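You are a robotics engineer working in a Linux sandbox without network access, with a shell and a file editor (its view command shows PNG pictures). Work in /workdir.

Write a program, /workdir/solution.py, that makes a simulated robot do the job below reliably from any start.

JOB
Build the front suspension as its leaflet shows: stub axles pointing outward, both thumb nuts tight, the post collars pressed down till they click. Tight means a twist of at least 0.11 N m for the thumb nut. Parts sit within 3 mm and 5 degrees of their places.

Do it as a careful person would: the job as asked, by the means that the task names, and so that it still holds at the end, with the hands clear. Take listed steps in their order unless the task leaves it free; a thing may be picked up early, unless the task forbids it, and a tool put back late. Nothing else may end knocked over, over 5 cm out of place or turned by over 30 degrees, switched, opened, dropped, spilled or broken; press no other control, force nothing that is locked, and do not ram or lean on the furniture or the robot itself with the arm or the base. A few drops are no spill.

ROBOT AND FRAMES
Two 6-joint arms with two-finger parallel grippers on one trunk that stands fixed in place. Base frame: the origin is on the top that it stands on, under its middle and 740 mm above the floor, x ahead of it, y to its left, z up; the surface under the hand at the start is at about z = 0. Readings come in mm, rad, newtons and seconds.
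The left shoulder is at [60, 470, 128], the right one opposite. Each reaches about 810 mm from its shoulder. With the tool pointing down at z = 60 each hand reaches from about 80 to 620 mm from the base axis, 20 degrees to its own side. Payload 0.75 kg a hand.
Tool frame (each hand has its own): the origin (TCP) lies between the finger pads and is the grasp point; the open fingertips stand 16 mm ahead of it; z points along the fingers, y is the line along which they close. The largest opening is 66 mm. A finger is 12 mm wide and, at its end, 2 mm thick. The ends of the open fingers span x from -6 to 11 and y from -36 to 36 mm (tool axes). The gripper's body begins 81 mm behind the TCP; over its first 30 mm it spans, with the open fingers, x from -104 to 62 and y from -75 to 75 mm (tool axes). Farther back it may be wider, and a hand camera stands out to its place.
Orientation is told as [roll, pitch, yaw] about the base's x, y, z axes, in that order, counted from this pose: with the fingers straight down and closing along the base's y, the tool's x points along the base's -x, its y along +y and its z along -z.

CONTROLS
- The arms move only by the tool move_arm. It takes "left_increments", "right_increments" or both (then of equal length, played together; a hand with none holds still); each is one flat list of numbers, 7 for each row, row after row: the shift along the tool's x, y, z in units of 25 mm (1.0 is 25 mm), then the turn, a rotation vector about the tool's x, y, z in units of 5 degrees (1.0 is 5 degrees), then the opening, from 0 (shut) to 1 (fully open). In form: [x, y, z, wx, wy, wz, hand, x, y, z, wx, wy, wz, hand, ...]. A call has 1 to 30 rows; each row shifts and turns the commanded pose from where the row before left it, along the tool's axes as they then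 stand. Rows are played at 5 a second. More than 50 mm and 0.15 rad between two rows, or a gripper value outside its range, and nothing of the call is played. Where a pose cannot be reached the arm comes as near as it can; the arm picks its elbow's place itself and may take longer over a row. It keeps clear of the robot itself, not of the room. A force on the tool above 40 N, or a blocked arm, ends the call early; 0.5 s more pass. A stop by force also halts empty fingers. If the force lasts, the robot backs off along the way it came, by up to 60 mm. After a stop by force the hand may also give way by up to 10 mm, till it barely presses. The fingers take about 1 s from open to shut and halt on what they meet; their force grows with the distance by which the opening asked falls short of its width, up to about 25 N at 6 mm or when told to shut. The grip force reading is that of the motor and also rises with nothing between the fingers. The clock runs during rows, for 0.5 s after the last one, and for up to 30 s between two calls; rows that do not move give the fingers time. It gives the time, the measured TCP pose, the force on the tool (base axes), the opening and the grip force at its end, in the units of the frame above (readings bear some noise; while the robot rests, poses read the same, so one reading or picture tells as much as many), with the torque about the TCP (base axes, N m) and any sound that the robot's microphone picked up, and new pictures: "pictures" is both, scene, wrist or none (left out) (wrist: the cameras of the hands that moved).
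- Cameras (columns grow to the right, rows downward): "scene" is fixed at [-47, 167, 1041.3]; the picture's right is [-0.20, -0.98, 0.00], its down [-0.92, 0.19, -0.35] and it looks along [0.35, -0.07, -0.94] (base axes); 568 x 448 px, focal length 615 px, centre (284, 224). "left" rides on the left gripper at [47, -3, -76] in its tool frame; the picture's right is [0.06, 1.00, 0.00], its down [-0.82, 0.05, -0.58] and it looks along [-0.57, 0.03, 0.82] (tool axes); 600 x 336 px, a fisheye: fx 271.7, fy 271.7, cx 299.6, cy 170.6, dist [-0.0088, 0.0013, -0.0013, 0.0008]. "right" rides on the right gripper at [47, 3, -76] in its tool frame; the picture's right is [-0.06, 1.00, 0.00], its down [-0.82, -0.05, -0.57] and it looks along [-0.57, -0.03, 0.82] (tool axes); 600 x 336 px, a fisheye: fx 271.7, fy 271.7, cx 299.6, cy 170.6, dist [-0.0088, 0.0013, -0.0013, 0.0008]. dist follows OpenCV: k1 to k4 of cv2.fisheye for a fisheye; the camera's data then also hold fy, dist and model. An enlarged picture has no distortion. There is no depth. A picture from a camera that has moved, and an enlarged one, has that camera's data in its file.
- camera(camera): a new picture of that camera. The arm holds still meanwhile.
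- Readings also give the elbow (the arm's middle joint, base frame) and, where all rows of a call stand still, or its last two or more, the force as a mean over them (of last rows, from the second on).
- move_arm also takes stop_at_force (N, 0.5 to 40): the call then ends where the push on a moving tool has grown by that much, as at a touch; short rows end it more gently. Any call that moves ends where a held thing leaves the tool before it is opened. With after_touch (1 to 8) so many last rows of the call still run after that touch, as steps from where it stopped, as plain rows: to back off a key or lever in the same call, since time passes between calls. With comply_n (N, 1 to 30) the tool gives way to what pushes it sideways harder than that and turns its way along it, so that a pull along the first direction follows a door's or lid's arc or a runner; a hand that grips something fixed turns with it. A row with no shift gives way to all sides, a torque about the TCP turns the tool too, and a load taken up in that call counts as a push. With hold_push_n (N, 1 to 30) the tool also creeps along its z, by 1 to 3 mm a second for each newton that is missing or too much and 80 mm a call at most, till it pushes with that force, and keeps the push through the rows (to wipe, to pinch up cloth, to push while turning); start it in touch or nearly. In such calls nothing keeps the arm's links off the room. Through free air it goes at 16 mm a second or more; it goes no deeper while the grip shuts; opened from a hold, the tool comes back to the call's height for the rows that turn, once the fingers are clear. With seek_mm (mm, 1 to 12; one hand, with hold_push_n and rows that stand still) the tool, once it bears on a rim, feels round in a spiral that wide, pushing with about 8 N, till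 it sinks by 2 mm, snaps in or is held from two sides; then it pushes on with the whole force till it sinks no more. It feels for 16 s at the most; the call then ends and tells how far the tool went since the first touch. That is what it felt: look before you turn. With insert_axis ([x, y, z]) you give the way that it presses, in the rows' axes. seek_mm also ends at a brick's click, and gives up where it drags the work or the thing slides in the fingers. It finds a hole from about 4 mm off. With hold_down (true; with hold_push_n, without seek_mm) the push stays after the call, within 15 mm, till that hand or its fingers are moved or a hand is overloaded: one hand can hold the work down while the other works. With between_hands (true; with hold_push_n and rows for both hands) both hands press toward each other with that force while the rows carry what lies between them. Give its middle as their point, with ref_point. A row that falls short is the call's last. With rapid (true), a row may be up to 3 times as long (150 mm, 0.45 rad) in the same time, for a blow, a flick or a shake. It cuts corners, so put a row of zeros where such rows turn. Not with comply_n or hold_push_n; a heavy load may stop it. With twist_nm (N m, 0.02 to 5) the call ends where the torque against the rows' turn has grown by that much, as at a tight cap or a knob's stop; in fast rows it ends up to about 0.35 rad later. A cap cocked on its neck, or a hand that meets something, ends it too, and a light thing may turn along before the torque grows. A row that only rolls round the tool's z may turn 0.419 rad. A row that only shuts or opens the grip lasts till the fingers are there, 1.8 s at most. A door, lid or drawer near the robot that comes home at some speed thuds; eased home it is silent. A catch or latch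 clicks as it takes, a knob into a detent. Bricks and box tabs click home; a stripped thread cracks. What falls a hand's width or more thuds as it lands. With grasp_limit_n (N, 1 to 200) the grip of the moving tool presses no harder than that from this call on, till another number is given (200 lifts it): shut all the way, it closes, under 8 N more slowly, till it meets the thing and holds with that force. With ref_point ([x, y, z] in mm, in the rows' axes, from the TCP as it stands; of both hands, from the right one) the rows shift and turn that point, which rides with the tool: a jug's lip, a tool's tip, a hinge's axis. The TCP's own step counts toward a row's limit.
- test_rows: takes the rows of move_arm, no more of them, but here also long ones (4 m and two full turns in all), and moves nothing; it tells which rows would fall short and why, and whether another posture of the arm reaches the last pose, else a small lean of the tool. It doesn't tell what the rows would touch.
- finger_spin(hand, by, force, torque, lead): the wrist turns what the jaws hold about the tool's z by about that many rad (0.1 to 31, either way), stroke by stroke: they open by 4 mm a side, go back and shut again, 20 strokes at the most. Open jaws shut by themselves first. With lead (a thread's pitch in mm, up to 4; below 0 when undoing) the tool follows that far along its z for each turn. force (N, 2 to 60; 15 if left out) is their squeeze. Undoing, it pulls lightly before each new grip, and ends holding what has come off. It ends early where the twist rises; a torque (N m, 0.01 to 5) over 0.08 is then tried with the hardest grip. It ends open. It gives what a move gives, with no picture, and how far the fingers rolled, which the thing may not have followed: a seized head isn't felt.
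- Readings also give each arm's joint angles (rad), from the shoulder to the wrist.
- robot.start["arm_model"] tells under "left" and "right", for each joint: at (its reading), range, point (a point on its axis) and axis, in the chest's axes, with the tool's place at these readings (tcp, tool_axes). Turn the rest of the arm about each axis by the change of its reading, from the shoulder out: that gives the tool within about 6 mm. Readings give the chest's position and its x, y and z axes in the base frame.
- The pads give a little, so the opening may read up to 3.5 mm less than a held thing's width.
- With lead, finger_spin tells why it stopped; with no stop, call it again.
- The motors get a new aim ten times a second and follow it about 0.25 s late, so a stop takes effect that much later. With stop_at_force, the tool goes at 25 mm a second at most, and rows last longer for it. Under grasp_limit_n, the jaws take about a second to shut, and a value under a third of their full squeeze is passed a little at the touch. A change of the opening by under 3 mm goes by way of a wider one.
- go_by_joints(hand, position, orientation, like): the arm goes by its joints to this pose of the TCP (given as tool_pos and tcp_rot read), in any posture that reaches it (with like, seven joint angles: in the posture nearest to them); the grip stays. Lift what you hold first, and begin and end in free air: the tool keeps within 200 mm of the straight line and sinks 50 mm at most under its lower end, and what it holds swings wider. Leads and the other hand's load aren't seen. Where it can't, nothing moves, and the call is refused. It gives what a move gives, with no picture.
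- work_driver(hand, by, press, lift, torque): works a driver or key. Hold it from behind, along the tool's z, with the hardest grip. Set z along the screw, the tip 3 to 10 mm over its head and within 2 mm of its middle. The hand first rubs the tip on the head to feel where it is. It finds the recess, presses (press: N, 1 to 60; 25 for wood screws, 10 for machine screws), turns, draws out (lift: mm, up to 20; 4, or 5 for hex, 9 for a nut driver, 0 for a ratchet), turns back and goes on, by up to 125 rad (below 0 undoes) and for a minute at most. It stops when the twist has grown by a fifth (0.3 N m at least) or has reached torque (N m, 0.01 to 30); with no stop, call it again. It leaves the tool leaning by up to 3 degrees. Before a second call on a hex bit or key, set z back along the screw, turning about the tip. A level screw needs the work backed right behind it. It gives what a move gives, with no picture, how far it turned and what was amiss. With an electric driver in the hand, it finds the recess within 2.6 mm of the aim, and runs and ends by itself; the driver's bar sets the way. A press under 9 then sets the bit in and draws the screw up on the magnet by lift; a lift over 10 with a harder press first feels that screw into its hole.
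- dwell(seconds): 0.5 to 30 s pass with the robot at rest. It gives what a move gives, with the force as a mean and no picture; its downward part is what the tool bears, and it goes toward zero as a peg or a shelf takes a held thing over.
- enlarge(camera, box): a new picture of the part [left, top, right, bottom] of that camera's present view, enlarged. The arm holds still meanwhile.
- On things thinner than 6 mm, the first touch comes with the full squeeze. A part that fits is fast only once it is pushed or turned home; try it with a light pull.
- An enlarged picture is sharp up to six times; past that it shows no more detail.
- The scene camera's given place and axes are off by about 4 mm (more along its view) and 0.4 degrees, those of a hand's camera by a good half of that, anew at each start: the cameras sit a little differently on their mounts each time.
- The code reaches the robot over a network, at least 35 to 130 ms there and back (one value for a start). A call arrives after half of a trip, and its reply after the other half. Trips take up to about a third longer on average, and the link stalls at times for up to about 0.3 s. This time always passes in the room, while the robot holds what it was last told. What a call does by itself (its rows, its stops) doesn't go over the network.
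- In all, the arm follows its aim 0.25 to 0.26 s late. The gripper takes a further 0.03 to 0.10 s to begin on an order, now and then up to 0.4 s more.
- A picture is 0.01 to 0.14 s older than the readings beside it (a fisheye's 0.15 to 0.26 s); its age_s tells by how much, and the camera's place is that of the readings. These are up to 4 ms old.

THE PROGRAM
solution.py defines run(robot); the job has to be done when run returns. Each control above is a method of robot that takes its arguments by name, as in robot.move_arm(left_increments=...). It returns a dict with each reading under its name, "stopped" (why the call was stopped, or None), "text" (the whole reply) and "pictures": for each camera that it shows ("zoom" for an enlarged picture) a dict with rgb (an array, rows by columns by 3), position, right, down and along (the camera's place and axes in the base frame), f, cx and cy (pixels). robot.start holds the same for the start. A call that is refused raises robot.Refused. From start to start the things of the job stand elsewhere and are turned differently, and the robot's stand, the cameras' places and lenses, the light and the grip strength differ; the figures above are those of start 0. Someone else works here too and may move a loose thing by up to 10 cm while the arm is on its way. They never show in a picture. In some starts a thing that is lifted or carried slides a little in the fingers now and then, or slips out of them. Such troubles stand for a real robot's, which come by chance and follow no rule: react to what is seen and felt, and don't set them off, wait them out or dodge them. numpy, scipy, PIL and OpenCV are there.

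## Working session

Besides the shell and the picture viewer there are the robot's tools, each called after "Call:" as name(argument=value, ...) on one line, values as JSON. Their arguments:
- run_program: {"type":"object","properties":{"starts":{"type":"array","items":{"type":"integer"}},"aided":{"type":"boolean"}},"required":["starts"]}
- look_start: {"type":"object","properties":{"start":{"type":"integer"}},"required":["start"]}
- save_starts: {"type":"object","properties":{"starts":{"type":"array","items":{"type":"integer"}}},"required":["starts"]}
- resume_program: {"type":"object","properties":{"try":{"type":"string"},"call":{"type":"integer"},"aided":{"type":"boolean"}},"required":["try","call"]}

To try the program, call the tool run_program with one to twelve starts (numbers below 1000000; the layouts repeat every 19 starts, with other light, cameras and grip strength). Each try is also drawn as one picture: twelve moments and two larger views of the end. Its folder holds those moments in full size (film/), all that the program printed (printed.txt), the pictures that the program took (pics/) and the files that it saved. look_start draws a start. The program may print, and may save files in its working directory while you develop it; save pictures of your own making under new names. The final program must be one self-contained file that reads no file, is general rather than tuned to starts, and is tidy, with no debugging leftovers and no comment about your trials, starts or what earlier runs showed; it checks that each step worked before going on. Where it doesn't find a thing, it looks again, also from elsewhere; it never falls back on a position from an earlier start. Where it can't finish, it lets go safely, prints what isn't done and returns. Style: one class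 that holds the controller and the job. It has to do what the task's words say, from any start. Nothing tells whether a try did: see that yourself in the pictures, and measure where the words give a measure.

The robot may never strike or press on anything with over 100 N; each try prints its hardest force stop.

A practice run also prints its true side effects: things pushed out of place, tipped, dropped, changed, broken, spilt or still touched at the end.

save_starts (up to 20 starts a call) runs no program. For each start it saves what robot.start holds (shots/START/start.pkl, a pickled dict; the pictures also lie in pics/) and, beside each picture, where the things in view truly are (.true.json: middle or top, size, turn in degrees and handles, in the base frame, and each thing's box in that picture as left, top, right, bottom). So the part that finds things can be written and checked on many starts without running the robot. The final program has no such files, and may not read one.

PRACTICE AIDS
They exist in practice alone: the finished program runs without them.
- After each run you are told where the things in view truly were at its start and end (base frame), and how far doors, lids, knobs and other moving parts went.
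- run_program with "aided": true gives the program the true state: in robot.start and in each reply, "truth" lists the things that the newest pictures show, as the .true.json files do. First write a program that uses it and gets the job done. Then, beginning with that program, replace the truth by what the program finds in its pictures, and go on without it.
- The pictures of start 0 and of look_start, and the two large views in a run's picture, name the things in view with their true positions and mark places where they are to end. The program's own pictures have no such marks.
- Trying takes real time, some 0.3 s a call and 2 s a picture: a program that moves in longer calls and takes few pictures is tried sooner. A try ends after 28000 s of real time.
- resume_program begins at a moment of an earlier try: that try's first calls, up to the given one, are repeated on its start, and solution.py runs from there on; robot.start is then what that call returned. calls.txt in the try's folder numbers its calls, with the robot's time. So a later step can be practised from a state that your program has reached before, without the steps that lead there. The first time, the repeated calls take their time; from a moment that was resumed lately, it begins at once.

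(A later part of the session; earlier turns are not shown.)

Call:
run_program(starts=[126,131,132,133,134,135,136,137,120,122,125,128])

```text
start 126: the program ran to its end; ended at 1656 s after 931 calls; force stops 0; side effects: none; picture: runs/036_start126/film.png
truly, at the start (base frame, mm): riser block middle [189.0, 200.0, 4.0], turned 78.0 degrees; lower wishbone middle [162.0, 340.0, 23.0], turned 136.0 degrees; left steering block middle [262.0, -137.0, 9.0], turned -90.0 degrees; kingpin spring middle [79.0, 53.0, 6.0], turned 128.0 degrees; upper wishbone middle [329.0, 237.0, 4.0], turned 110.0 degrees; riser block middle [409.0, -201.0, 4.0], turned -30.0 degrees; lower wishbone middle [62.0, -160.0, 23.0], turned -88.0 degrees; right steering block middle [204.0, -216.0, 9.0], turned 76.0 degrees; kingpin spring middle [208.0, -4.0, 6.0], turned -140.0 degrees; upper wishbone middle [280.0, -236.0, 4.0], turned -119.0 degrees; cross brace middle [535.0, -204.0, 4.0], turned -178.0 degrees; foam bumper middle [312.0, 365.0, 11.0], turned -67.0 degrees; bumper plate middle [369.0, -125.0, 4.0], turned 155.0 degrees; thumb nut middle [135.0, 45.0, 6.0], turned 78.0 degrees; post collar middle [166.0, 80.0, 5.0], turned -66.0 degrees; thumb nut middle [98.0, -85.0, 6.0], turned -63.0 degrees
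truly, at the end (base frame, mm): riser block middle [317.0, 84.0, 27.0], turned 90.0 degrees; lower wishbone middle [316.0, 113.0, 53.0], turned 90.0 degrees; left steering block middle [328.0, 150.0, 47.0], turned -89.0 degrees; kingpin spring middle [317.0, -22.0, 59.0], turned 178.0 degrees; upper wishbone middle [317.0, 113.0, 70.0], turned 91.0 degrees; riser block middle [317.0, 36.0, 27.0], turned -90.0 degrees; lower wishbone middle [317.0, 7.0, 53.0], turned -90.0 degrees; right steering block middle [328.0, -30.0, 47.0], turned -90.0 degrees; kingpin spring middle [316.0, 142.0, 59.0], turned 93.0 degrees; upper wishbone middle [317.0, 7.0, 70.0], turned -90.0 degrees; cross brace middle [333.0, 60.0, 78.0], turned -90.0 degrees; foam bumper middle [252.0, 60.0, 34.0], turned -90.0 degrees; bumper plate middle [255.0, 60.0, 49.0], turned 90.0 degrees; thumb nut middle [333.0, 84.0, 87.0], turned 60.0 degrees; post collar middle [255.0, 30.0, 58.0], turned -153.0 degrees; thumb nut middle [333.0, 36.0, 87.0], turned -102.0 degrees
The front suspension is built.
wall 2492 cpu 147

start 131: the program ran to its end; ended at 1853 s after 1064 calls; force stops 0; side effects: none; picture: runs/036_start131/film.png
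truly, at the start (base frame, mm): riser block middle [292.0, -101.0, 4.0], turned -30.0 degrees; lower wishbone middle [302.0, 179.0, 23.0], turned 18.0 degrees; left steering block middle [161.0, 298.0, 9.0], turned 106.0 degrees; kingpin spring middle [255.0, 102.0, 6.0], turned 5.0 degrees; upper wishbone middle [378.0, 321.0, 4.0], turned 100.0 degrees; riser block middle [142.0, -146.0, 4.0], turned 89.0 degrees; lower wishbone middle [174.0, -289.0, 23.0], turned -175.0 degrees; right steering block middle [396.0, -131.0, 9.0], turned -83.0 degrees; kingpin spring middle [548.0, -241.0, 6.0], turned -148.0 degrees; upper wishbone middle [387.0, -246.0, 4.0], turned -114.0 degrees; cross brace middle [264.0, -182.0, 4.0], turned 162.0 degrees; foam bumper middle [475.0, 401.0, 11.0], turned -60.0 degrees; bumper plate middle [475.0, -343.0, 4.0], turned 43.0 degrees; thumb nut middle [151.0, 34.0, 6.0], turned 158.0 degrees; post collar middle [187.0, 92.0, 5.0], turned -68.0 degrees; thumb nut middle [342.0, -131.0, 6.0], turned -61.0 degrees
truly, at the end (base frame, mm): riser block middle [367.0, 34.0, 27.0], turned 90.0 degrees; lower wishbone middle [367.0, 63.0, 53.0], turned 90.0 degrees; left steering block middle [379.0, 100.0, 47.0], turned -90.0 degrees; kingpin spring middle [367.0, 92.0, 59.0], turned -126.0 degrees; upper wishbone middle [367.0, -43.0, 70.0], turned -90.0 degrees; riser block middle [367.0, -14.0, 27.0], turned 90.0 degrees; lower wishbone middle [367.0, -43.0, 53.0], turned -90.0 degrees; right steering block middle [379.0, -80.0, 47.0], turned -91.0 degrees; kingpin spring middle [367.0, -72.0, 59.0], turned 172.0 degrees; upper wishbone middle [367.0, 63.0, 70.0], turned 90.0 degrees; cross brace middle [383.0, 10.0, 78.0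], turned -90.0 degrees; foam bumper middle [302.0, 10.0, 34.0], turned -90.0 degrees; bumper plate middle [305.0, 10.0, 49.0], turned 90.0 degrees; thumb nut middle [383.0, -14.0, 87.0], turned 86.0 degrees; post collar middle [305.0, 40.0, 58.0], turned -155.0 degrees; thumb nut middle [383.0, 34.0, 87.0], turned -35.0 degrees
The front suspension is built.
wall 2914 cpu 207

start 132: the program ran to its end; ended at 1644 s after 774 calls; force stops 0; side effects: none; picture: runs/036_start132/film.png
truly, at the start (base frame, mm): riser block middle [149.0, 304.0, 4.0], turned 67.0 degrees; lower wishbone middle [4.0, 314.0, 23.0], turned 177.0 degrees; left steering block middle [317.0, 370.0, 9.0], turned 132.0 degrees; kingpin spring middle [304.0, 208.0, 6.0], turned 109.0 degrees; upper wishbone middle [199.0, 232.0, 4.0], turned 100.0 degrees; riser block middle [354.0, -141.0, 4.0], turned -158.0 degrees; lower wishbone middle [146.0, -264.0, 23.0], turned 21.0 degrees; right steering block middle [225.0, 130.0, 9.0], turned -119.0 degrees; kingpin spring middle [158.0, -80.0, 6.0], turned -37.0 degrees; upper wishbone middle [293.0, -128.0, 4.0], turned -102.0 degrees; cross brace middle [51.0, -155.0, 4.0], turned -157.0 degrees; foam bumper middle [426.0, 329.0, 11.0], turned -101.0 degrees; bumper plate middle [361.0, -17.0, 4.0], turned 89.0 degrees; thumb nut middle [144.0, 211.0, 6.0], turned 86.0 degrees; post collar middle [93.0, 60.0, 5.0], turned 169.0 degrees; thumb nut middle [164.0, -146.0, 6.0], turned -137.0 degrees
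truly, at the end (base frame, mm): riser block middle [267.0, -14.0, 27.0], turned 90.0 degrees; lower wishbone middle [267.0, -43.0, 53.0], turned -90.0 degrees; left steering block middle [278.0, 101.0, 46.0], turned -90.0 degrees; kingpin spring middle [266.0, 93.0, 58.0], turned -58.0 degrees; upper wishbone middle [267.0, 63.0, 69.0], turned 91.0 degrees; riser block middle [267.0, 34.0, 27.0], turned 90.0 degrees; lower wishbone middle [267.0, 63.0, 53.0], turned 90.0 degrees; right steering block middle [279.0, -80.0, 46.0], turned -90.0 degrees; kingpin spring middle [268.0, -72.0, 58.0], turned 8.0 degrees; upper wishbone middle [267.0, -43.0, 69.0], turned -90.0 degrees; cross brace middle [34.0, -73.0, 4.0], turned -169.0 degrees; foam bumper middle [426.0, 329.0, 11.0], turned -101.0 degrees; bumper plate middle [361.0, -17.0, 4.0], turned 89.0 degrees; thumb nut middle [144.0, 211.0, 6.0], turned 86.0 degrees; post collar middle [93.0, 60.0, 5.0], turned 169.0 degrees; thumb nut middle [164.0, -146.0, 6.0], turned -137.0 degrees
Not done: the cross brace could not be brought to its seat; still to be fitted: cross brace, thumb nut, thumb nut, foam bumper, bumper plate, post collar, post collar
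wall 2121 cpu 336

start 133: the program ran to its end; ended at 1870 s after 1072 calls; force stops 1, the hardest at 40 N; side effects: none; picture: runs/036_start133/film.png
truly, at the start (base frame, mm): riser block middle [455.0, -25.0, 4.0], turned -156.0 degrees; lower wishbone middle [97.0, 193.0, 23.0], turned -140.0 degrees; left steering block middle [449.0, 202.0, 9.0], turned -7.0 degrees; kingpin spring middle [272.0, 158.0, 6.0], turned 146.0 degrees; upper wishbone middle [241.0, 309.0, 4.0], turned 114.0 degrees; riser block middle [167.0, 46.0, 4.0], turned 73.0 degrees; lower wishbone middle [147.0, -146.0, 23.0], turned 80.0 degrees; right steering block middle [376.0, 251.0, 9.0], turned -177.0 degrees; kingpin spring middle [225.0, -118.0, 6.0], turned 126.0 degrees; upper wishbone middle [301.0, -81.0, 4.0], turned -94.0 degrees; cross brace middle [382.0, -6.0, 4.0], turned 152.0 degrees; foam bumper middle [364.0, 453.0, 11.0], turned -143.0 degrees; bumper plate middle [447.0, -138.0, 4.0], turned 63.0 degrees; thumb nut middle [311.0, 253.0, 6.0], turned 179.0 degrees; post collar middle [233.0, 127.0, 5.0], turned 0.0 degrees; thumb nut middle [213.0, -6.0, 6.0], turned -18.0 degrees
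truly, at the end (base frame, mm): riser block middle [367.0, 134.0, 27.0], turned -90.0 degrees; lower wishbone middle [367.0, 163.0, 53.0], turned 90.0 degrees; left steering block middle [378.0, 200.0, 47.0], turned -90.0 degrees; kingpin spring middle [366.0, 193.0, 59.0], turned 24.0 degrees; upper wishbone middle [366.0, 163.0, 70.0], turned 90.0 degrees; riser block middle [367.0, 86.0, 27.0], turned 89.0 degrees; lower wishbone middle [367.0, 57.0, 53.0], turned -90.0 degrees; right steering block middle [379.0, 20.0, 47.0], turned -90.0 degrees; kingpin spring middle [367.0, 28.0, 59.0], turned 70.0 degrees; upper wishbone middle [367.0, 57.0, 70.0], turned -90.0 degrees; cross brace middle [383.0, 110.0, 78.0], turned 90.0 degrees; foam bumper middle [302.0, 110.0, 34.0], turned -90.0 degrees; bumper plate middle [305.0, 110.0, 49.0], turned 89.0 degrees; thumb nut middle [383.0, 134.0, 87.0], turned 154.0 degrees; post collar middle [305.0, 140.0, 58.0], turned -90.0 degrees; thumb nut middle [383.0, 86.0, 87.0], turned -63.0 degrees
The front suspension is built.
wall 2813 cpu 203

start 134: the program ran to its end; ended at 1978 s after 1134 calls; force stops 0; side effects: none; picture: runs/036_start134/film.png
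truly, at the start (base frame, mm): riser block middle [461.0, 72.0, 4.0], turned -92.0 degrees; lower wishbone middle [383.0, 167.0, 23.0], turned -116.0 degrees; left steering block middle [174.0, 99.0, 9.0], turned 27.0 degrees; kingpin spring middle [350.0, 356.0, 6.0], turned -80.0 degrees; upper wishbone middle [269.0, 225.0, 4.0], turned 73.0 degrees; riser block middle [165.0, 20.0, 4.0], turned 65.0 degrees; lower wishbone middle [90.0, -141.0, 23.0], turned -38.0 degrees; right steering block middle [368.0, -159.0, 9.0], turned -44.0 degrees; kingpin spring middle [279.0, -68.0, 6.0], turned 45.0 degrees; upper wishbone middle [217.0, -172.0, 4.0], turned -117.0 degrees; cross brace middle [396.0, -327.0, 4.0], turned -57.0 degrees; foam bumper middle [531.0, 319.0, 11.0], turned 16.0 degrees; bumper plate middle [457.0, -60.0, 4.0], turned -65.0 degrees; thumb nut middle [226.0, 39.0, 6.0], turned -109.0 degrees; post collar middle [278.0, 136.0, 5.0], turned -107.0 degrees; thumb nut middle [180.0, -94.0, 6.0], turned -98.0 degrees
truly, at the end (base frame, mm): riser block middle [367.0, 34.0, 27.0], turned 90.0 degrees; lower wishbone middle [367.0, 63.0, 53.0], turned 90.0 degrees; left steering block middle [378.0, 100.0, 47.0], turned -89.0 degrees; kingpin spring middle [366.0, -72.0, 59.0], turned -35.0 degrees; upper wishbone middle [367.0, 63.0, 70.0], turned 90.0 degrees; riser block middle [367.0, -14.0, 27.0], turned 90.0 degrees; lower wishbone middle [367.0, -43.0, 53.0], turned -90.0 degrees; right steering block middle [379.0, -80.0, 47.0], turned -90.0 degrees; kingpin spring middle [366.0, 92.0, 59.0], turned -105.0 degrees; upper wishbone middle [367.0, -43.0, 70.0], turned -90.0 degrees; cross brace middle [383.0, 10.0, 78.0], turned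 90.0 degrees; foam bumper middle [302.0, 10.0, 34.0], turned -90.0 degrees; bumper plate middle [305.0, 10.0, 49.0], turned -90.0 degrees; thumb nut middle [383.0, 34.0, 87.0], turned 96.0 degrees; post collar middle [305.0, -20.0, 58.0], turned 152.0 degrees; thumb nut middle [383.0, -14.0, 87.0], turned -154.0 degrees
The front suspension is built.
wall 3076 cpu 193

start 135: the program ran to its end; ended at 2064 s after 1183 calls; force stops 0; side effects: none; picture: runs/036_start135/film.png
truly, at the start (base frame, mm): riser block middle [266.0, 117.0, 4.0], turned 97.0 degrees; lower wishbone middle [355.0, 218.0, 23.0], turned 158.0 degrees; left steering block middle [166.0, 111.0, 9.0], turned 115.0 degrees; kingpin spring middle [236.0, 205.0, 6.0], turned 102.0 degrees; upper wishbone middle [316.0, 359.0, 4.0], turned 63.0 degrees; riser block middle [164.0, -37.0, 4.0], turned -20.0 degrees; lower wishbone middle [136.0, -125.0, 23.0], turned 99.0 degrees; right steering block middle [419.0, -73.0, 9.0], turned 110.0 degrees; kingpin spring middle [265.0, 16.0, 6.0], turned -48.0 degrees; upper wishbone middle [343.0, -164.0, 4.0], turned -94.0 degrees; cross brace middle [454.0, -209.0, 4.0], turned 86.0 degrees; foam bumper middle [441.0, 273.0, 11.0], turned -82.0 degrees; bumper plate middle [306.0, -36.0, 4.0], turned 12.0 degrees; thumb nut middle [211.0, 260.0, 6.0], turned -87.0 degrees; post collar middle [222.0, 44.0, 5.0], turned -105.0 degrees; thumb nut middle [181.0, 41.0, 6.0], turned -27.0 degrees
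truly, at the end (base frame, mm): riser block middle [367.0, 134.0, 27.0], turned 90.0 degrees; lower wishbone middle [367.0, 163.0, 53.0], turned 90.0 degrees; left steering block middle [378.0, 201.0, 47.0], turned -90.0 degrees; kingpin spring middle [367.0, 193.0, 59.0], turned -13.0 degrees; upper wishbone middle [367.0, 163.0, 70.0], turned 90.0 degrees; riser block middle [367.0, 86.0, 27.0], turned 90.0 degrees; lower wishbone middle [367.0, 57.0, 53.0], turned -90.0 degrees; right steering block middle [378.0, 20.0, 47.0], turned -91.0 degrees; kingpin spring middle [367.0, 29.0, 59.0], turned 178.0 degrees; upper wishbone middle [367.0, 57.0, 70.0], turned -90.0 degrees; cross brace middle [383.0, 110.0, 78.0], turned -90.0 degrees; foam bumper middle [302.0, 110.0, 34.0], turned -90.0 degrees; bumper plate middle [305.0, 110.0, 49.0], turned -90.0 degrees; thumb nut middle [383.0, 134.0, 87.0], turned -129.0 degrees; post collar middle [305.0, 80.0, 58.0], turned 137.0 degrees; thumb nut middle [383.0, 86.0, 87.0], turned -53.0 degrees
The front suspension is built.
wall 3308 cpu 237

start 136: the program ran to its end; ended at 1885 s after 1070 calls; force stops 0; side effects: none; picture: runs/036_start136/film.png
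truly, at the start (base frame, mm): riser block middle [71.0, 107.0, 4.0], turned -134.0 degrees; lower wishbone middle [190.0, 304.0, 23.0], turned 120.0 degrees; left steering block middle [211.0, 170.0, 9.0], turned 136.0 degrees; kingpin spring middle [157.0, -76.0, 6.0], turned 51.0 degrees; upper wishbone middle [309.0, 198.0, 4.0], turned 107.0 degrees; riser block middle [84.0, -50.0, 4.0], turned 19.0 degrees; lower wishbone middle [75.0, -149.0, 23.0], turned 34.0 degrees; right steering block middle [260.0, -275.0, 9.0], turned -74.0 degrees; kingpin spring middle [390.0, 121.0, 6.0], turned -22.0 degrees; upper wishbone middle [348.0, -251.0, 4.0], turned -69.0 degrees; cross brace middle [387.0, -87.0, 4.0], turned 75.0 degrees; foam bumper middle [490.0, 351.0, 11.0], turned 145.0 degrees; bumper plate middle [273.0, -105.0, 4.0], turned -35.0 degrees; thumb nut middle [213.0, 25.0, 6.0], turned 5.0 degrees; post collar middle [207.0, -91.0, 5.0], turned -90.0 degrees; thumb nut middle [190.0, -156.0, 6.0], turned -121.0 degrees
truly, at the end (base frame, mm): riser block middle [317.0, -14.0, 27.0], turned 89.0 degrees; lower wishbone middle [317.0, 63.0, 53.0], turned 90.0 degrees; left steering block middle [329.0, 101.0, 47.0], turned -90.0 degrees; kingpin spring middle [316.0, -72.0, 59.0], turned 100.0 degrees; upper wishbone middle [317.0, 63.0, 70.0], turned 90.0 degrees; riser block middle [317.0, 34.0, 27.0], turned 90.0 degrees; lower wishbone middle [317.0, -43.0, 53.0], turned -90.0 degrees; right steering block middle [329.0, -80.0, 47.0], turned -90.0 degrees; kingpin spring middle [317.0, 92.0, 59.0], turned -35.0 degrees; upper wishbone middle [317.0, -42.0, 70.0], turned -90.0 degrees; cross brace middle [333.0, 10.0, 78.0], turned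 90.0 degrees; foam bumper middle [252.0, 11.0, 34.0], turned -90.0 degrees; bumper plate middle [255.0, 10.0, 49.0], turned -90.0 degrees; thumb nut middle [333.0, 34.0, 87.0], turned -29.0 degrees; post collar middle [255.0, -20.0, 58.0], turned -10.0 degrees; thumb nut middle [333.0, -14.0, 87.0], turned -159.0 degrees
The front suspension is built.
wall 3008 cpu 205

start 137: the program ran to its end; ended at 1917 s after 1118 calls; force stops 0; side effects: none; picture: runs/036_start137/film.png
truly, at the start (base frame, mm): riser block middle [273.0, 192.0, 4.0], turned 109.0 degrees; lower wishbone middle [37.0, 244.0, 23.0], turned -89.0 degrees; left steering block middle [104.0, 210.0, 9.0], turned -127.0 degrees; kingpin spring middle [334.0, -107.0, 6.0], turned 98.0 degrees; upper wishbone middle [296.0, 363.0, 4.0], turned 58.0 degrees; riser block middle [194.0, -5.0, 4.0], turned 18.0 degrees; lower wishbone middle [269.0, -89.0, 23.0], turned -106.0 degrees; right steering block middle [388.0, -80.0, 9.0], turned 131.0 degrees; kingpin spring middle [424.0, -278.0, 6.0], turned 172.0 degrees; upper wishbone middle [236.0, -209.0, 4.0], turned -68.0 degrees; cross brace middle [360.0, -179.0, 4.0], turned -76.0 degrees; foam bumper middle [463.0, 381.0, 11.0], turned -100.0 degrees; bumper plate middle [412.0, -198.0, 4.0], turned 90.0 degrees; thumb nut middle [281.0, 279.0, 6.0], turned 8.0 degrees; post collar middle [201.0, 90.0, 5.0], turned 74.0 degrees; thumb nut middle [95.0, -98.0, 6.0], turned -19.0 degrees
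truly, at the end (base frame, mm): riser block middle [317.0, 84.0, 27.0], turned 90.0 degrees; lower wishbone middle [317.0, 7.0, 53.0], turned -90.0 degrees; left steering block middle [329.0, 150.0, 47.0], turned -90.0 degrees; kingpin spring middle [316.0, 142.0, 59.0], turned 172.0 degrees; upper wishbone middle [317.0, 113.0, 70.0], turned 90.0 degrees; riser block middle [317.0, 36.0, 27.0], turned 90.0 degrees; lower wishbone middle [317.0, 113.0, 53.0], turned 90.0 degrees; right steering block middle [329.0, -30.0, 47.0], turned -90.0 degrees; kingpin spring middle [317.0, -22.0, 59.0], turned -134.0 degrees; upper wishbone middle [317.0, 7.0, 70.0], turned -90.0 degrees; cross brace middle [333.0, 60.0, 78.0], turned 90.0 degrees; foam bumper middle [252.0, 60.0, 34.0], turned -90.0 degrees; bumper plate middle [255.0, 60.0, 49.0], turned -90.0 degrees; thumb nut middle [333.0, 84.0, 87.0], turned -26.0 degrees; post collar middle [255.0, 90.0, 58.0], turned -14.0 degrees; thumb nut middle [333.0, 36.0, 87.0], turned -60.0 degrees
The front suspension is built.
wall 2953 cpu 202

start 120: the program ran to its end; ended at 2110 s after 1243 calls; force stops 0; side effects: none; picture: runs/036_start120/film.png
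truly, at the start (base frame, mm): riser block middle [263.0, -8.0, 4.0], turned -23.0 degrees; lower wishbone middle [380.0, 169.0, 23.0], turned 118.0 degrees; left steering block middle [273.0, 381.0, 9.0], turned -45.0 degrees; kingpin spring middle [160.0, 206.0, 6.0], turned -21.0 degrees; upper wishbone middle [263.0, 208.0, 4.0], turned 108.0 degrees; riser block middle [443.0, -50.0, 4.0], turned -129.0 degrees; lower wishbone middle [62.0, -111.0, 23.0], turned -133.0 degrees; right steering block middle [325.0, 84.0, 9.0], turned -52.0 degrees; kingpin spring middle [455.0, 0.0, 6.0], turned -17.0 degrees; upper wishbone middle [320.0, -302.0, 4.0], turned -83.0 degrees; cross brace middle [164.0, -174.0, 4.0], turned 171.0 degrees; foam bumper middle [457.0, 281.0, 11.0], turned -17.0 degrees; bumper plate middle [368.0, -135.0, 4.0], turned 168.0 degrees; thumb nut middle [152.0, 58.0, 6.0], turned 94.0 degrees; post collar middle [194.0, 87.0, 5.0], turned -62.0 degrees; thumb nut middle [338.0, -196.0, 6.0], turned 164.0 degrees
truly, at the end (base frame, mm): riser block middle [367.0, 34.0, 27.0], turned 90.0 degrees; lower wishbone middle [367.0, 63.0, 53.0], turned 90.0 degrees; left steering block middle [378.0, 101.0, 47.0], turned -90.0 degrees; kingpin spring middle [368.0, -72.0, 59.0], turned 22.0 degrees; upper wishbone middle [367.0, 63.0, 70.0], turned 90.0 degrees; riser block middle [367.0, -14.0, 27.0], turned 90.0 degrees; lower wishbone middle [367.0, -43.0, 53.0], turned -90.0 degrees; right steering block middle [379.0, -79.0, 47.0], turned -90.0 degrees; kingpin spring middle [367.0, 93.0, 59.0], turned -86.0 degrees; upper wishbone middle [367.0, -42.0, 70.0], turned -90.0 degrees; cross brace middle [383.0, 10.0, 78.0], turned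 -90.0 degrees; foam bumper middle [302.0, 10.0, 34.0], turned -90.0 degrees; bumper plate middle [305.0, 10.0, 49.0], turned -90.0 degrees; thumb nut middle [383.0, 34.0, 87.0], turned 58.0 degrees; post collar middle [305.0, -20.0, 58.0], turned -151.0 degrees; thumb nut middle [383.0, -14.0, 87.0], turned 177.0 degrees
The front suspension is built.
wall 3134 cpu 235

start 122: the program ran to its end; ended at 2017 s after 1154 calls; force stops 0; side effects: none; picture: runs/036_start122/film.png
truly, at the start (base frame, mm): riser block middle [234.0, 173.0, 4.0], turned 5.0 degrees; lower wishbone middle [-29.0, 125.0, 23.0], turned -174.0 degrees; left steering block middle [291.0, 119.0, 9.0], turned -26.0 degrees; upper wishbone middle [209.0, 279.0, 4.0], turned 70.0 degrees; riser block middle [17.0, -240.0, 4.0], turned -171.0 degrees; lower wishbone middle [147.0, -310.0, 23.0], turned -123.0 degrees; right steering block middle [183.0, -190.0, 9.0], turned -175.0 degrees; upper wishbone middle [324.0, -184.0, 4.0], turned -100.0 degrees; cross brace middle [257.0, -88.0, 4.0], turned -171.0 degrees; foam bumper middle [327.0, 386.0, 11.0], turned -79.0 degrees; bumper plate middle [452.0, -248.0, 4.0], turned -14.0 degrees; thumb nut middle [64.0, 65.0, 6.0], turned -2.0 degrees; post collar middle [179.0, 104.0, 5.0], turned -120.0 degrees; thumb nut middle [245.0, -276.0, 6.0], turned 156.0 degrees; post collar middle [103.0, -57.0, 5.0], turned -113.0 degrees; drive axle leaflet middle [488.0, -620.0, 133.0], turned -90.0 degrees
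truly, at the end (base frame, mm): riser block middle [267.0, 34.0, 27.0], turned 90.0 degrees; lower wishbone middle [267.0, 63.0, 53.0], turned 91.0 degrees; left steering block middle [278.0, 100.0, 47.0], turned -90.0 degrees; kingpin spring middle [266.0, 92.0, 59.0], turned 98.0 degrees; upper wishbone middle [267.0, -43.0, 70.0], turned -90.0 degrees; riser block middle [267.0, -14.0, 27.0], turned 90.0 degrees; lower wishbone middle [267.0, -43.0, 53.0], turned -90.0 degrees; right steering block middle [279.0, -80.0, 47.0], turned -91.0 degrees; kingpin spring middle [268.0, -72.0, 59.0], turned -132.0 degrees; upper wishbone middle [267.0, 63.0, 70.0], turned 91.0 degrees; cross brace middle [283.0, 10.0, 78.0], turned -90.0 degrees; foam bumper middle [202.0, 10.0, 34.0], turned -90.0 degrees; bumper plate middle [205.0, 10.0, 49.0], turned 90.0 degrees; thumb nut middle [283.0, 34.0, 87.0], turned -132.0 degrees; post collar middle [205.0, 40.0, 58.0], turned 131.0 degrees; thumb nut middle [283.0, -14.0, 87.0], turned 122.0 degrees
The front suspension is built.
wall 3155 cpu 222

start 125: the program ran to its end; ended at 1844 s after 1076 calls; force stops 0; side effects: none; picture: runs/036_start125/film.png
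truly, at the start (base frame, mm): riser block middle [208.0, 87.0, 4.0], turned 154.0 degrees; lower wishbone middle [378.0, 284.0, 23.0], turned -131.0 degrees; left steering block middle [220.0, 385.0, 9.0], turned 85.0 degrees; kingpin spring middle [414.0, 155.0, 6.0], turned -27.0 degrees; upper wishbone middle [288.0, 363.0, 4.0], turned 90.0 degrees; riser block middle [285.0, 28.0, 4.0], turned 121.0 degrees; lower wishbone middle [195.0, -202.0, 23.0], turned 6.0 degrees; right steering block middle [194.0, -117.0, 9.0], turned -132.0 degrees; kingpin spring middle [391.0, -146.0, 6.0], turned 56.0 degrees; upper wishbone middle [321.0, -105.0, 4.0], turned -75.0 degrees; cross brace middle [108.0, 27.0, 4.0], turned -152.0 degrees; foam bumper middle [447.0, 422.0, 11.0], turned 12.0 degrees; bumper plate middle [380.0, 84.0, 4.0], turned 93.0 degrees; thumb nut middle [75.0, 172.0, 6.0], turned -160.0 degrees; post collar middle [240.0, 274.0, 5.0], turned 175.0 degrees; thumb nut middle [156.0, 86.0, 6.0], turned 149.0 degrees
truly, at the end (base frame, mm): riser block middle [317.0, 184.0, 27.0], turned -90.0 degrees; lower wishbone middle [317.0, 213.0, 53.0], turned 90.0 degrees; left steering block middle [329.0, 250.0, 47.0], turned -90.0 degrees; kingpin spring middle [317.0, 242.0, 59.0], turned -38.0 degrees; upper wishbone middle [317.0, 213.0, 70.0], turned 90.0 degrees; riser block middle [317.0, 136.0, 27.0], turned -90.0 degrees; lower wishbone middle [317.0, 107.0, 53.0], turned -90.0 degrees; right steering block middle [330.0, 70.0, 47.0], turned -90.0 degrees; kingpin spring middle [318.0, 78.0, 59.0], turned 126.0 degrees; upper wishbone middle [317.0, 107.0, 70.0], turned -90.0 degrees; cross brace middle [333.0, 160.0, 78.0], turned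 90.0 degrees; foam bumper middle [252.0, 160.0, 34.0], turned -90.0 degrees; bumper plate middle [255.0, 160.0, 49.0], turned 90.0 degrees; thumb nut middle [333.0, 136.0, 87.0], turned 166.0 degrees; post collar middle [255.0, 190.0, 58.0], turned 87.0 degrees; thumb nut middle [333.0, 184.0, 87.0], turned 129.0 degrees
The front suspension is built.
wall 2905 cpu 190

start 128: the program ran to its end; ended at 2269 s after 1349 calls; force stops 0; side effects: none; picture: runs/036_start128/film.png
truly, at the start (base frame, mm): riser block middle [309.0, 135.0, 4.0], turned -15.0 degrees; lower wishbone middle [275.0, 348.0, 23.0], turned 47.0 degrees; left steering block middle [463.0, 186.0, 9.0], turned 27.0 degrees; kingpin spring middle [477.0, -17.0, 6.0], turned -178.0 degrees; upper wishbone middle [377.0, 346.0, 4.0], turned 108.0 degrees; riser block middle [285.0, 252.0, 4.0], turned 112.0 degrees; lower wishbone middle [165.0, -204.0, 23.0], turned 124.0 degrees; right steering block middle [391.0, -262.0, 9.0], turned 121.0 degrees; kingpin spring middle [298.0, 45.0, 6.0], turned 166.0 degrees; upper wishbone middle [463.0, -117.0, 4.0], turned -94.0 degrees; cross brace middle [114.0, 3.0, 4.0], turned -2.0 degrees; foam bumper middle [581.0, 368.0, 11.0], turned -21.0 degrees; bumper plate middle [352.0, -78.0, 4.0], turned 166.0 degrees; thumb nut middle [336.0, 239.0, 6.0], turned -64.0 degrees; post collar middle [275.0, -3.0, 5.0], turned -80.0 degrees; thumb nut middle [262.0, -78.0, 6.0], turned -62.0 degrees
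truly, at the end (base frame, mm): riser block middle [417.0, 84.0, 27.0], turned 90.0 degrees; lower wishbone middle [417.0, 113.0, 53.0], turned 90.0 degrees; left steering block middle [430.0, 150.0, 47.0], turned -91.0 degrees; kingpin spring middle [418.0, -21.0, 59.0], turned -81.0 degrees; upper wishbone middle [418.0, 113.0, 70.0], turned 89.0 degrees; riser block middle [417.0, 36.0, 27.0], turned 90.0 degrees; lower wishbone middle [417.0, 7.0, 53.0], turned -90.0 degrees; right steering block middle [429.0, -30.0, 47.0], turned -90.0 degrees; kingpin spring middle [417.0, 143.0, 59.0], turned 32.0 degrees; upper wishbone middle [417.0, 7.0, 70.0], turned -90.0 degrees; cross brace middle [433.0, 60.0, 78.0], turned -90.0 degrees; foam bumper middle [352.0, 61.0, 34.0], turned -90.0 degrees; bumper plate middle [355.0, 61.0, 49.0], turned 90.0 degrees; thumb nut middle [433.0, 84.0, 87.0], turned -103.0 degrees; post collar middle [355.0, 30.0, 58.0], turned -171.0 degrees; thumb nut middle [433.0, 36.0, 87.0], turned -51.0 degrees
The front suspension is built.
wall 3637 cpu 225
```

```bash
cd /workdir && python sm.py runs/036_* | cut -c1-1500
```

```text
== runs/036_start120
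srv244 | 244 CLR bupl>g riblge | 334 riblge | 392 lowige | 438 lowige | 489 lestgeee y-0.37/0.53 | 563 rist>g ristgeeeeee y-0.59/0.50 | 700 kispge y-0.62/0.64 | 760 kisp>g kispge y-0.41/0.63 | 854 upwige | 899 upwigee | 951 crbrge | 994 thnuge tlsssssssssSwTTTT | 1267 thnuge trsssssssssSwwTTTT | 1550 STAGE(foam bumper [-37.79 144.3 ] 132.75)g fobug ASIDE[-12.73,12.73,5.]25.26e | 1648 STAGE(bumper plate [ -25.79 -123.37] 218.27)g buplg ASIDE[-18.,0.,5.]10.42ee | 1740 pocoge *snap *popg *snap *popg *snap | 1823 pocoge *snapgg KNOCK(left steering block 55 55.00) y55.34/0.57 y55.3/0.52g y10.72/0.55g y-0.1/0.58g KNOCK(right steering block -35 -35.00) y-33.03/0.53 y-34./0.54g y0.21/0.57
== runs/036_start122
srv238 | 238 CLR lest>g CLR crbr>g riblge | 356 riblgee | 418 lowige | 485 lowi>g lowige | 572 lestge y0.44/0.55 | 622 ristgee y-0.06/0.58 | 680 kispge y0.43/0.67 | 741 kispge y-0.06/0.70 | 801 upwige | 860 upwige | 909 STAGE(cross brace [ -9.82 -125.15] 244.52)g crbrg ASIDE[-18.,0.,5.]9.63e | 991 thnu STOP(reach) STOP(reach)g LOST(fingers have not closed on the thumb nut) srv1015 thnuge trssssssssSwTTTT | 1291 thnuge trsssssssssSwwwwTTwwtt | 1611 fobuge | 1662 STAGE(bumper plate [ -23.37 -125.22] 222.28)g buplg ASIDE[12.73,-12.73,5.]6.69e | 1752 pocoge *snap | 1794 pocoge *snapg KNOCK(left steering block 35 35.00) y35.41/0.60 y35.55/0.57g y-0.51/0.64g KNOCK(right steering block -35 -35.00) y-34.11/0.59 y-35.06/0.56g y-0.79/0.63
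== runs/036_start125
srv174 | 174 CLR bupl>g riblge | 252 riblge | 303 lowige | 356 lowi>g lowige | 440 lestge y0.49/0.48 | 489 ristge y-0.6/0.49 | 538 kispge y-0.55/0.62 | 580 kispge y-0.83/0.59 | 633 upwige | 677 upwi>g upwigee | 764 STAGE(cross brace [ -9.21 125.1 ] 113.90)g crbrg ASIDE[12.73,12.73,5.]9.05e | 836 thnuge tlsssssssssSwwwwwTTwtt | 1159 thnuge tlsssssssssSTTwwTT | 1437 fobuge | 1482 STAGE(bumper plate [ -26.42 -122.67] 201.04)g buplg ASIDE[-12.73,-12.73,5.]5.78e | 1558 pocoge *snap | 1599 pocoge *snapg KNOCK(left steering block 20 20.00) y19.83/0.52 y19.65/0.52g y-0.27/0.58gg KNOCK(right steering block 55 55.00) y54.23/0.62 y53.37/0.61g y9.1/0.57g y0.38/0.56
== runs/036_start126
srv158 | 158 riblge | 213 riblge | 271 lowi> LOST(lower wishbone is not where it was) srv294 lowi>g lowige | 369 lowige | 421 lest>g lestgee y0.25/0.55 | 529 ristge y0.27/0.48 | 583 kispge y0.62/0.66 | 639 kispge y-0.06/0.64 | 695 upwige | 742 upwige | 790 crbr>g crbrge | 878 thnugee tlsssssssssSwTTTT | 1158 thnuge tlsssssssssSwTTTT | 1432 fobuge | 1473 buplge | 1528 pocoge *snap | 1575 pocoge *snap y0.18/0.60 y-0.01/0.52
== runs/036_start128
srv188 | 188 CLR kisp>g riblge | 276 riblgeeee | 355 lowige | 403 lowi>g lowige | 491 lestge y2.35/0.50 | 536 ristge y-0.47/0.54 | 587 kispge y2.87/0.62g y0.02/0.61 | 662 kispgee y-0.41/0.58 | 735 upwi>g upwigee | 830 upwigeeeee | 924 STAGE(cross brace [ 11.85 -125.24] -54.55)g crbr>g ASIDE[18.,0.,5.]6.61 crbrge | 1052 thnuge tlsssssssssSTwwwT STOP(left)wwwwwwtw | 1415 thnugee tlsssssssssSwwwwwwwwwwwtt | 1775 fobuge | 1828 STAGE(bumper plate [-27.81 123.4 ] 160.22)g buplg ASIDE[12.73,12.73,5.]6.42e | 1904 pocoge *snap | 1948 pocoge *snapgg KNOCK(left steering block -80 -80.00) y-79.59/0.67 y-79.68/0.58g y-34.5/0.51g y-0.58/0.55gg KNOCK(right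 steering block 55 55.00) y54.82/0.67 y54.88/0.60g y10.41/0.63g y-0.07/0.60
== runs/036_start131
srv181 | 181 riblge | 247 riblgee | 317 lowige | 361 lowige | 415 lestge y0.03/0.57 | 470 ristge y0.02/0.55 | 519 kispge y0.16/0.64 | 571 kispge y0.55/0.71 | 628 upwi>g upwige | 712 upwige | 759 crbrge | 815 thnuge tlsssssssssSTTTT | 1078 thnu LOST(thumb nut is not where it was) srv1100 thnuge trsssssssssSTTTT | 1360 fobuge | 1408 buplge | 1457 pocoge *snap | 1504 pocoge *snapgg KNOCK(left steering block 80 80.00) y80.33/0.62 y80.79/0.62g y35.94/0.53g y-0.78/0.60gg KNOCK(right steering block -80 -80.00) y-80.58/0.62 y-80.23/0.62g y-35.82/0.59g y-0.18/0.62
== runs/036_start132
srv208 | 208 CLR upwi>g riblgee | 303 riblge | 348 lowige | 398 lowi>g lowige | 478 lestgee y0.25/0.52 | 540 ristge y0.07/0.49 | 582 kispge y-0.12/0.58 | 633 kispge y-0.15/0.66 | 689 upwige | 746 upwige | 795 crbrg LOST(fingers have not closed on the cross brace) srv824 crbr> STOP(reach) STOP(reach)g LOST(fingers have not closed on the cross brace) srv870 crbr> STOP(reach) STOP(reach)g LOST(fingers have not closed on the cross brace) loc3 crbr> STOP(reach) STOP(reach)g LOST(fingers have not closed on the cross brace) loc2 crbr> STOP(reach) STOP(reach)g LOST(fingers have not closed on the cross brace) loc2 crbr> STOP(reach) STOP(reach)g LOST(fingers have not closed on the cross brace) loc3 crbr> STOP(reach) STOP(reach)g LOST(fingers have not closed on the cross brace) loc2 crbr> STOP(reach) STOP(reach)g LOST(fingers have not closed on the cross brace) loc2 crbr> STOP(reach) STOP(reach)g LOST(fingers have not closed on the cross brace) loc2 crbr> STOP(reach) STOP(reach)g LOST(fingers have not closed on the cross brace) loc2 crbr> STOP(reach) STOP(reach)g LOST(fingers have not closed on the cross brace) loc2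 crbr> STOP(reach) STOP(reach)g LOST(fingers have not closed on the cross brace) loc2 crbr> STOP(reach) STOP(reach)g LOST(fingers have not closed on the cross brace) loc2 crbr> STOP(reach) STOP(reach)g LOST(fingers have not closed on the cross brace) loc2 crbr> STOP(reach) STOP(reach)g LOST(fingers have not closed on the cross brace) loc2 crbr> STOP(reach) STOP(reach)g LOST(f
== runs/036_start133
srv181 | 181 CLR crbr>g riblgee | 276 riblgee | 328 lowige | 387 lowi>g lowige | 468 lestge y1.41/0.53 | 520 ristge y1.49/0.48 | 578 kispge y1.71/0.67 | 629 kispge y1.19/0.61 | 683 upwigee | 744 upwigee | 799 STAGE(cross brace [ -6.83 130. ] 106.49)g crbrg ASIDE[12.73,12.73,5.]6.67e | 879 thnuge tlsssssssssSTTTT | 1120 thnuge tlsssssssssSTTTT | 1370 fobug fobuge | 1450 STAGE(bumper plate [ 17.42 -135.59] -50.89)g buplg ASIDE[18.,0.,5.]5.48 STOP(force)e | 1558 pocoge *snap | 1605 pocoge *snapg KNOCK(left steering block 35 35.00) y35.06/0.57 y35.11/0.56g y-0.36/0.60g KNOCK(right steering block 55 0.00) y-56.36/0.59 y-56.92/0.54g y-11.14/0.64g y0.24/0.58
== runs/036_start134
srv178 | 178 riblge | 243 riblge | 291 lowige | 345 lowige | 407 lestge y0.16/0.47 | 458 ristge y-0.04/0.54 | 511 kispgee y-0.24/0.57 | 588 kisp>g kispge y0.55/0.63 | 680 upwige | 729 upwige | 772 STAGE(cross brace [ -5.87 -132. ] 253.11)g crbrg ASIDE[18.,0.,5.]6.69e | 852 thnuge tlsssssssssSTwTTT | 1144 thnuge trsssssssssSwwwTTTwT | 1457 fobuge | 1518 STAGE(bumper plate [ 8.89 -137.04] -73.01)g buplge | 1594 pocoge *snap | 1642 pocoge *snap *popg *snapg KNOCK(left steering block 35 35.00) y35.04/0.49 y34.27/0.45g y0.51/0.52gg KNOCK(right steering block -80 -80.00) y-80.31/0.56 y-80.15/0.59g y-35.45/0.54g y-0.09/0.61
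== runs/036_start135
srv238 | 238 riblg ASIDE[-12.73,12.73,5.]4.38e | 289 riblge | 342 lowige | 388 lowi> LOST(lower wishbone is not where it was) srv407 lowi>g lowige | 481 lestge y-0.03/0.55 | 532 ristge y1.01/0.55 | 582 kispge y-0.14/0.67 | 641 kispgee y0.64/0.65 | 706 upwige | 759 upwi>g upwigee | 843 crbr>g crbrge | 921 thnuge tlsssssssssSwwTTTwT | 1219 thnuge tlsssssssssSwwwwwwwTttt | 1529 fobuge | 1575 STAGE(bumper plate [ 29.24 -119.54] -21.02)g bupl>g ASIDE[18.,0.,5.]6.30 buplge | 1705 pocoge *snap | 1751 pocoge *snapgg KNOCK(left steering block -55 -55.00) y-54.98/0.67 y-54.65/0.55g y-9.78/0.64g y-0.13/0.61gg KNOCK(right steering block 55 55.00) y55.18/0.66 y55.31/0.62g y10.05/0.63g y-0.24/0.61
== runs/036_start136
srv212 | 212 riblge | 262 riblge | 318 lowige | 367 lowige | 423 lestge y0.12/0.51 | 475 ristge y-0.24/0.56 | 521 kispge y-0.27/0.62 | 573 kispge y0.36/0.64 | 628 upwigee | 685 upwige | 734 STAGE(cross brace [ 17.18 -115.85] -22.65)g crbrg ASIDE[-12.73,-12.73,14.]5.85e | 810 thnugee tlsssssssssSwTTwTT | 1076 thnuge trsssssssssSwwwwwwwwtttt | 1433 fobuge | 1496 STAGE(bumper plate [-12.61 140.78] 114.84)g buplg ASIDE[18.,0.,5.]5.45e | 1573 pocoge *snap | 1619 pocoge *snapg KNOCK(left steering block 35 35.00) y34.49/0.56 y35./0.50g y-0.3/0.58gg KNOCK(right steering block -55 -55.00) y-55.39/0.57 y-54.95/0.58g y-10.81/0.60g y0.39/0.61
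== runs/036_start137
srv218 | 218 riblge | 270 riblge | 319 lowige | 375 lowi>g lowige | 469 lestgeeee y0.26/0.44 | 548 ristge y0.05/0.51 | 608 kispge y0.16/0.56 | 664 kispge y0./0.66 | 726 upwige | 768 upwige | 818 STAGE(cross brace [ -19.01 -123.34] 217.54)g crbrg ASIDE[-18.,0.,5.]7.22ee | 925 thnuge tlsssssssssSTwTTT | 1202 thnuge tlsssssssssSwTTwTT | 1489 fobu LOST(foam bumper is not where it was) srv1510 fobuge | 1559 STAGE(bumper plate [ -25.08 -123.62] 202.06)g buplg ASIDE[-12.73,-12.73,5.]5.13e | 1653 pocoge *snap | 1697 pocoge *snapg KNOCK(left steering block -20 -20.00) y-20.08/0.50 y-19.74/0.49g y-0.67/0.51g KNOCK(right steering block 35 35.00) y35.27/0.59 y35./0.56g y0.08/0.58
```

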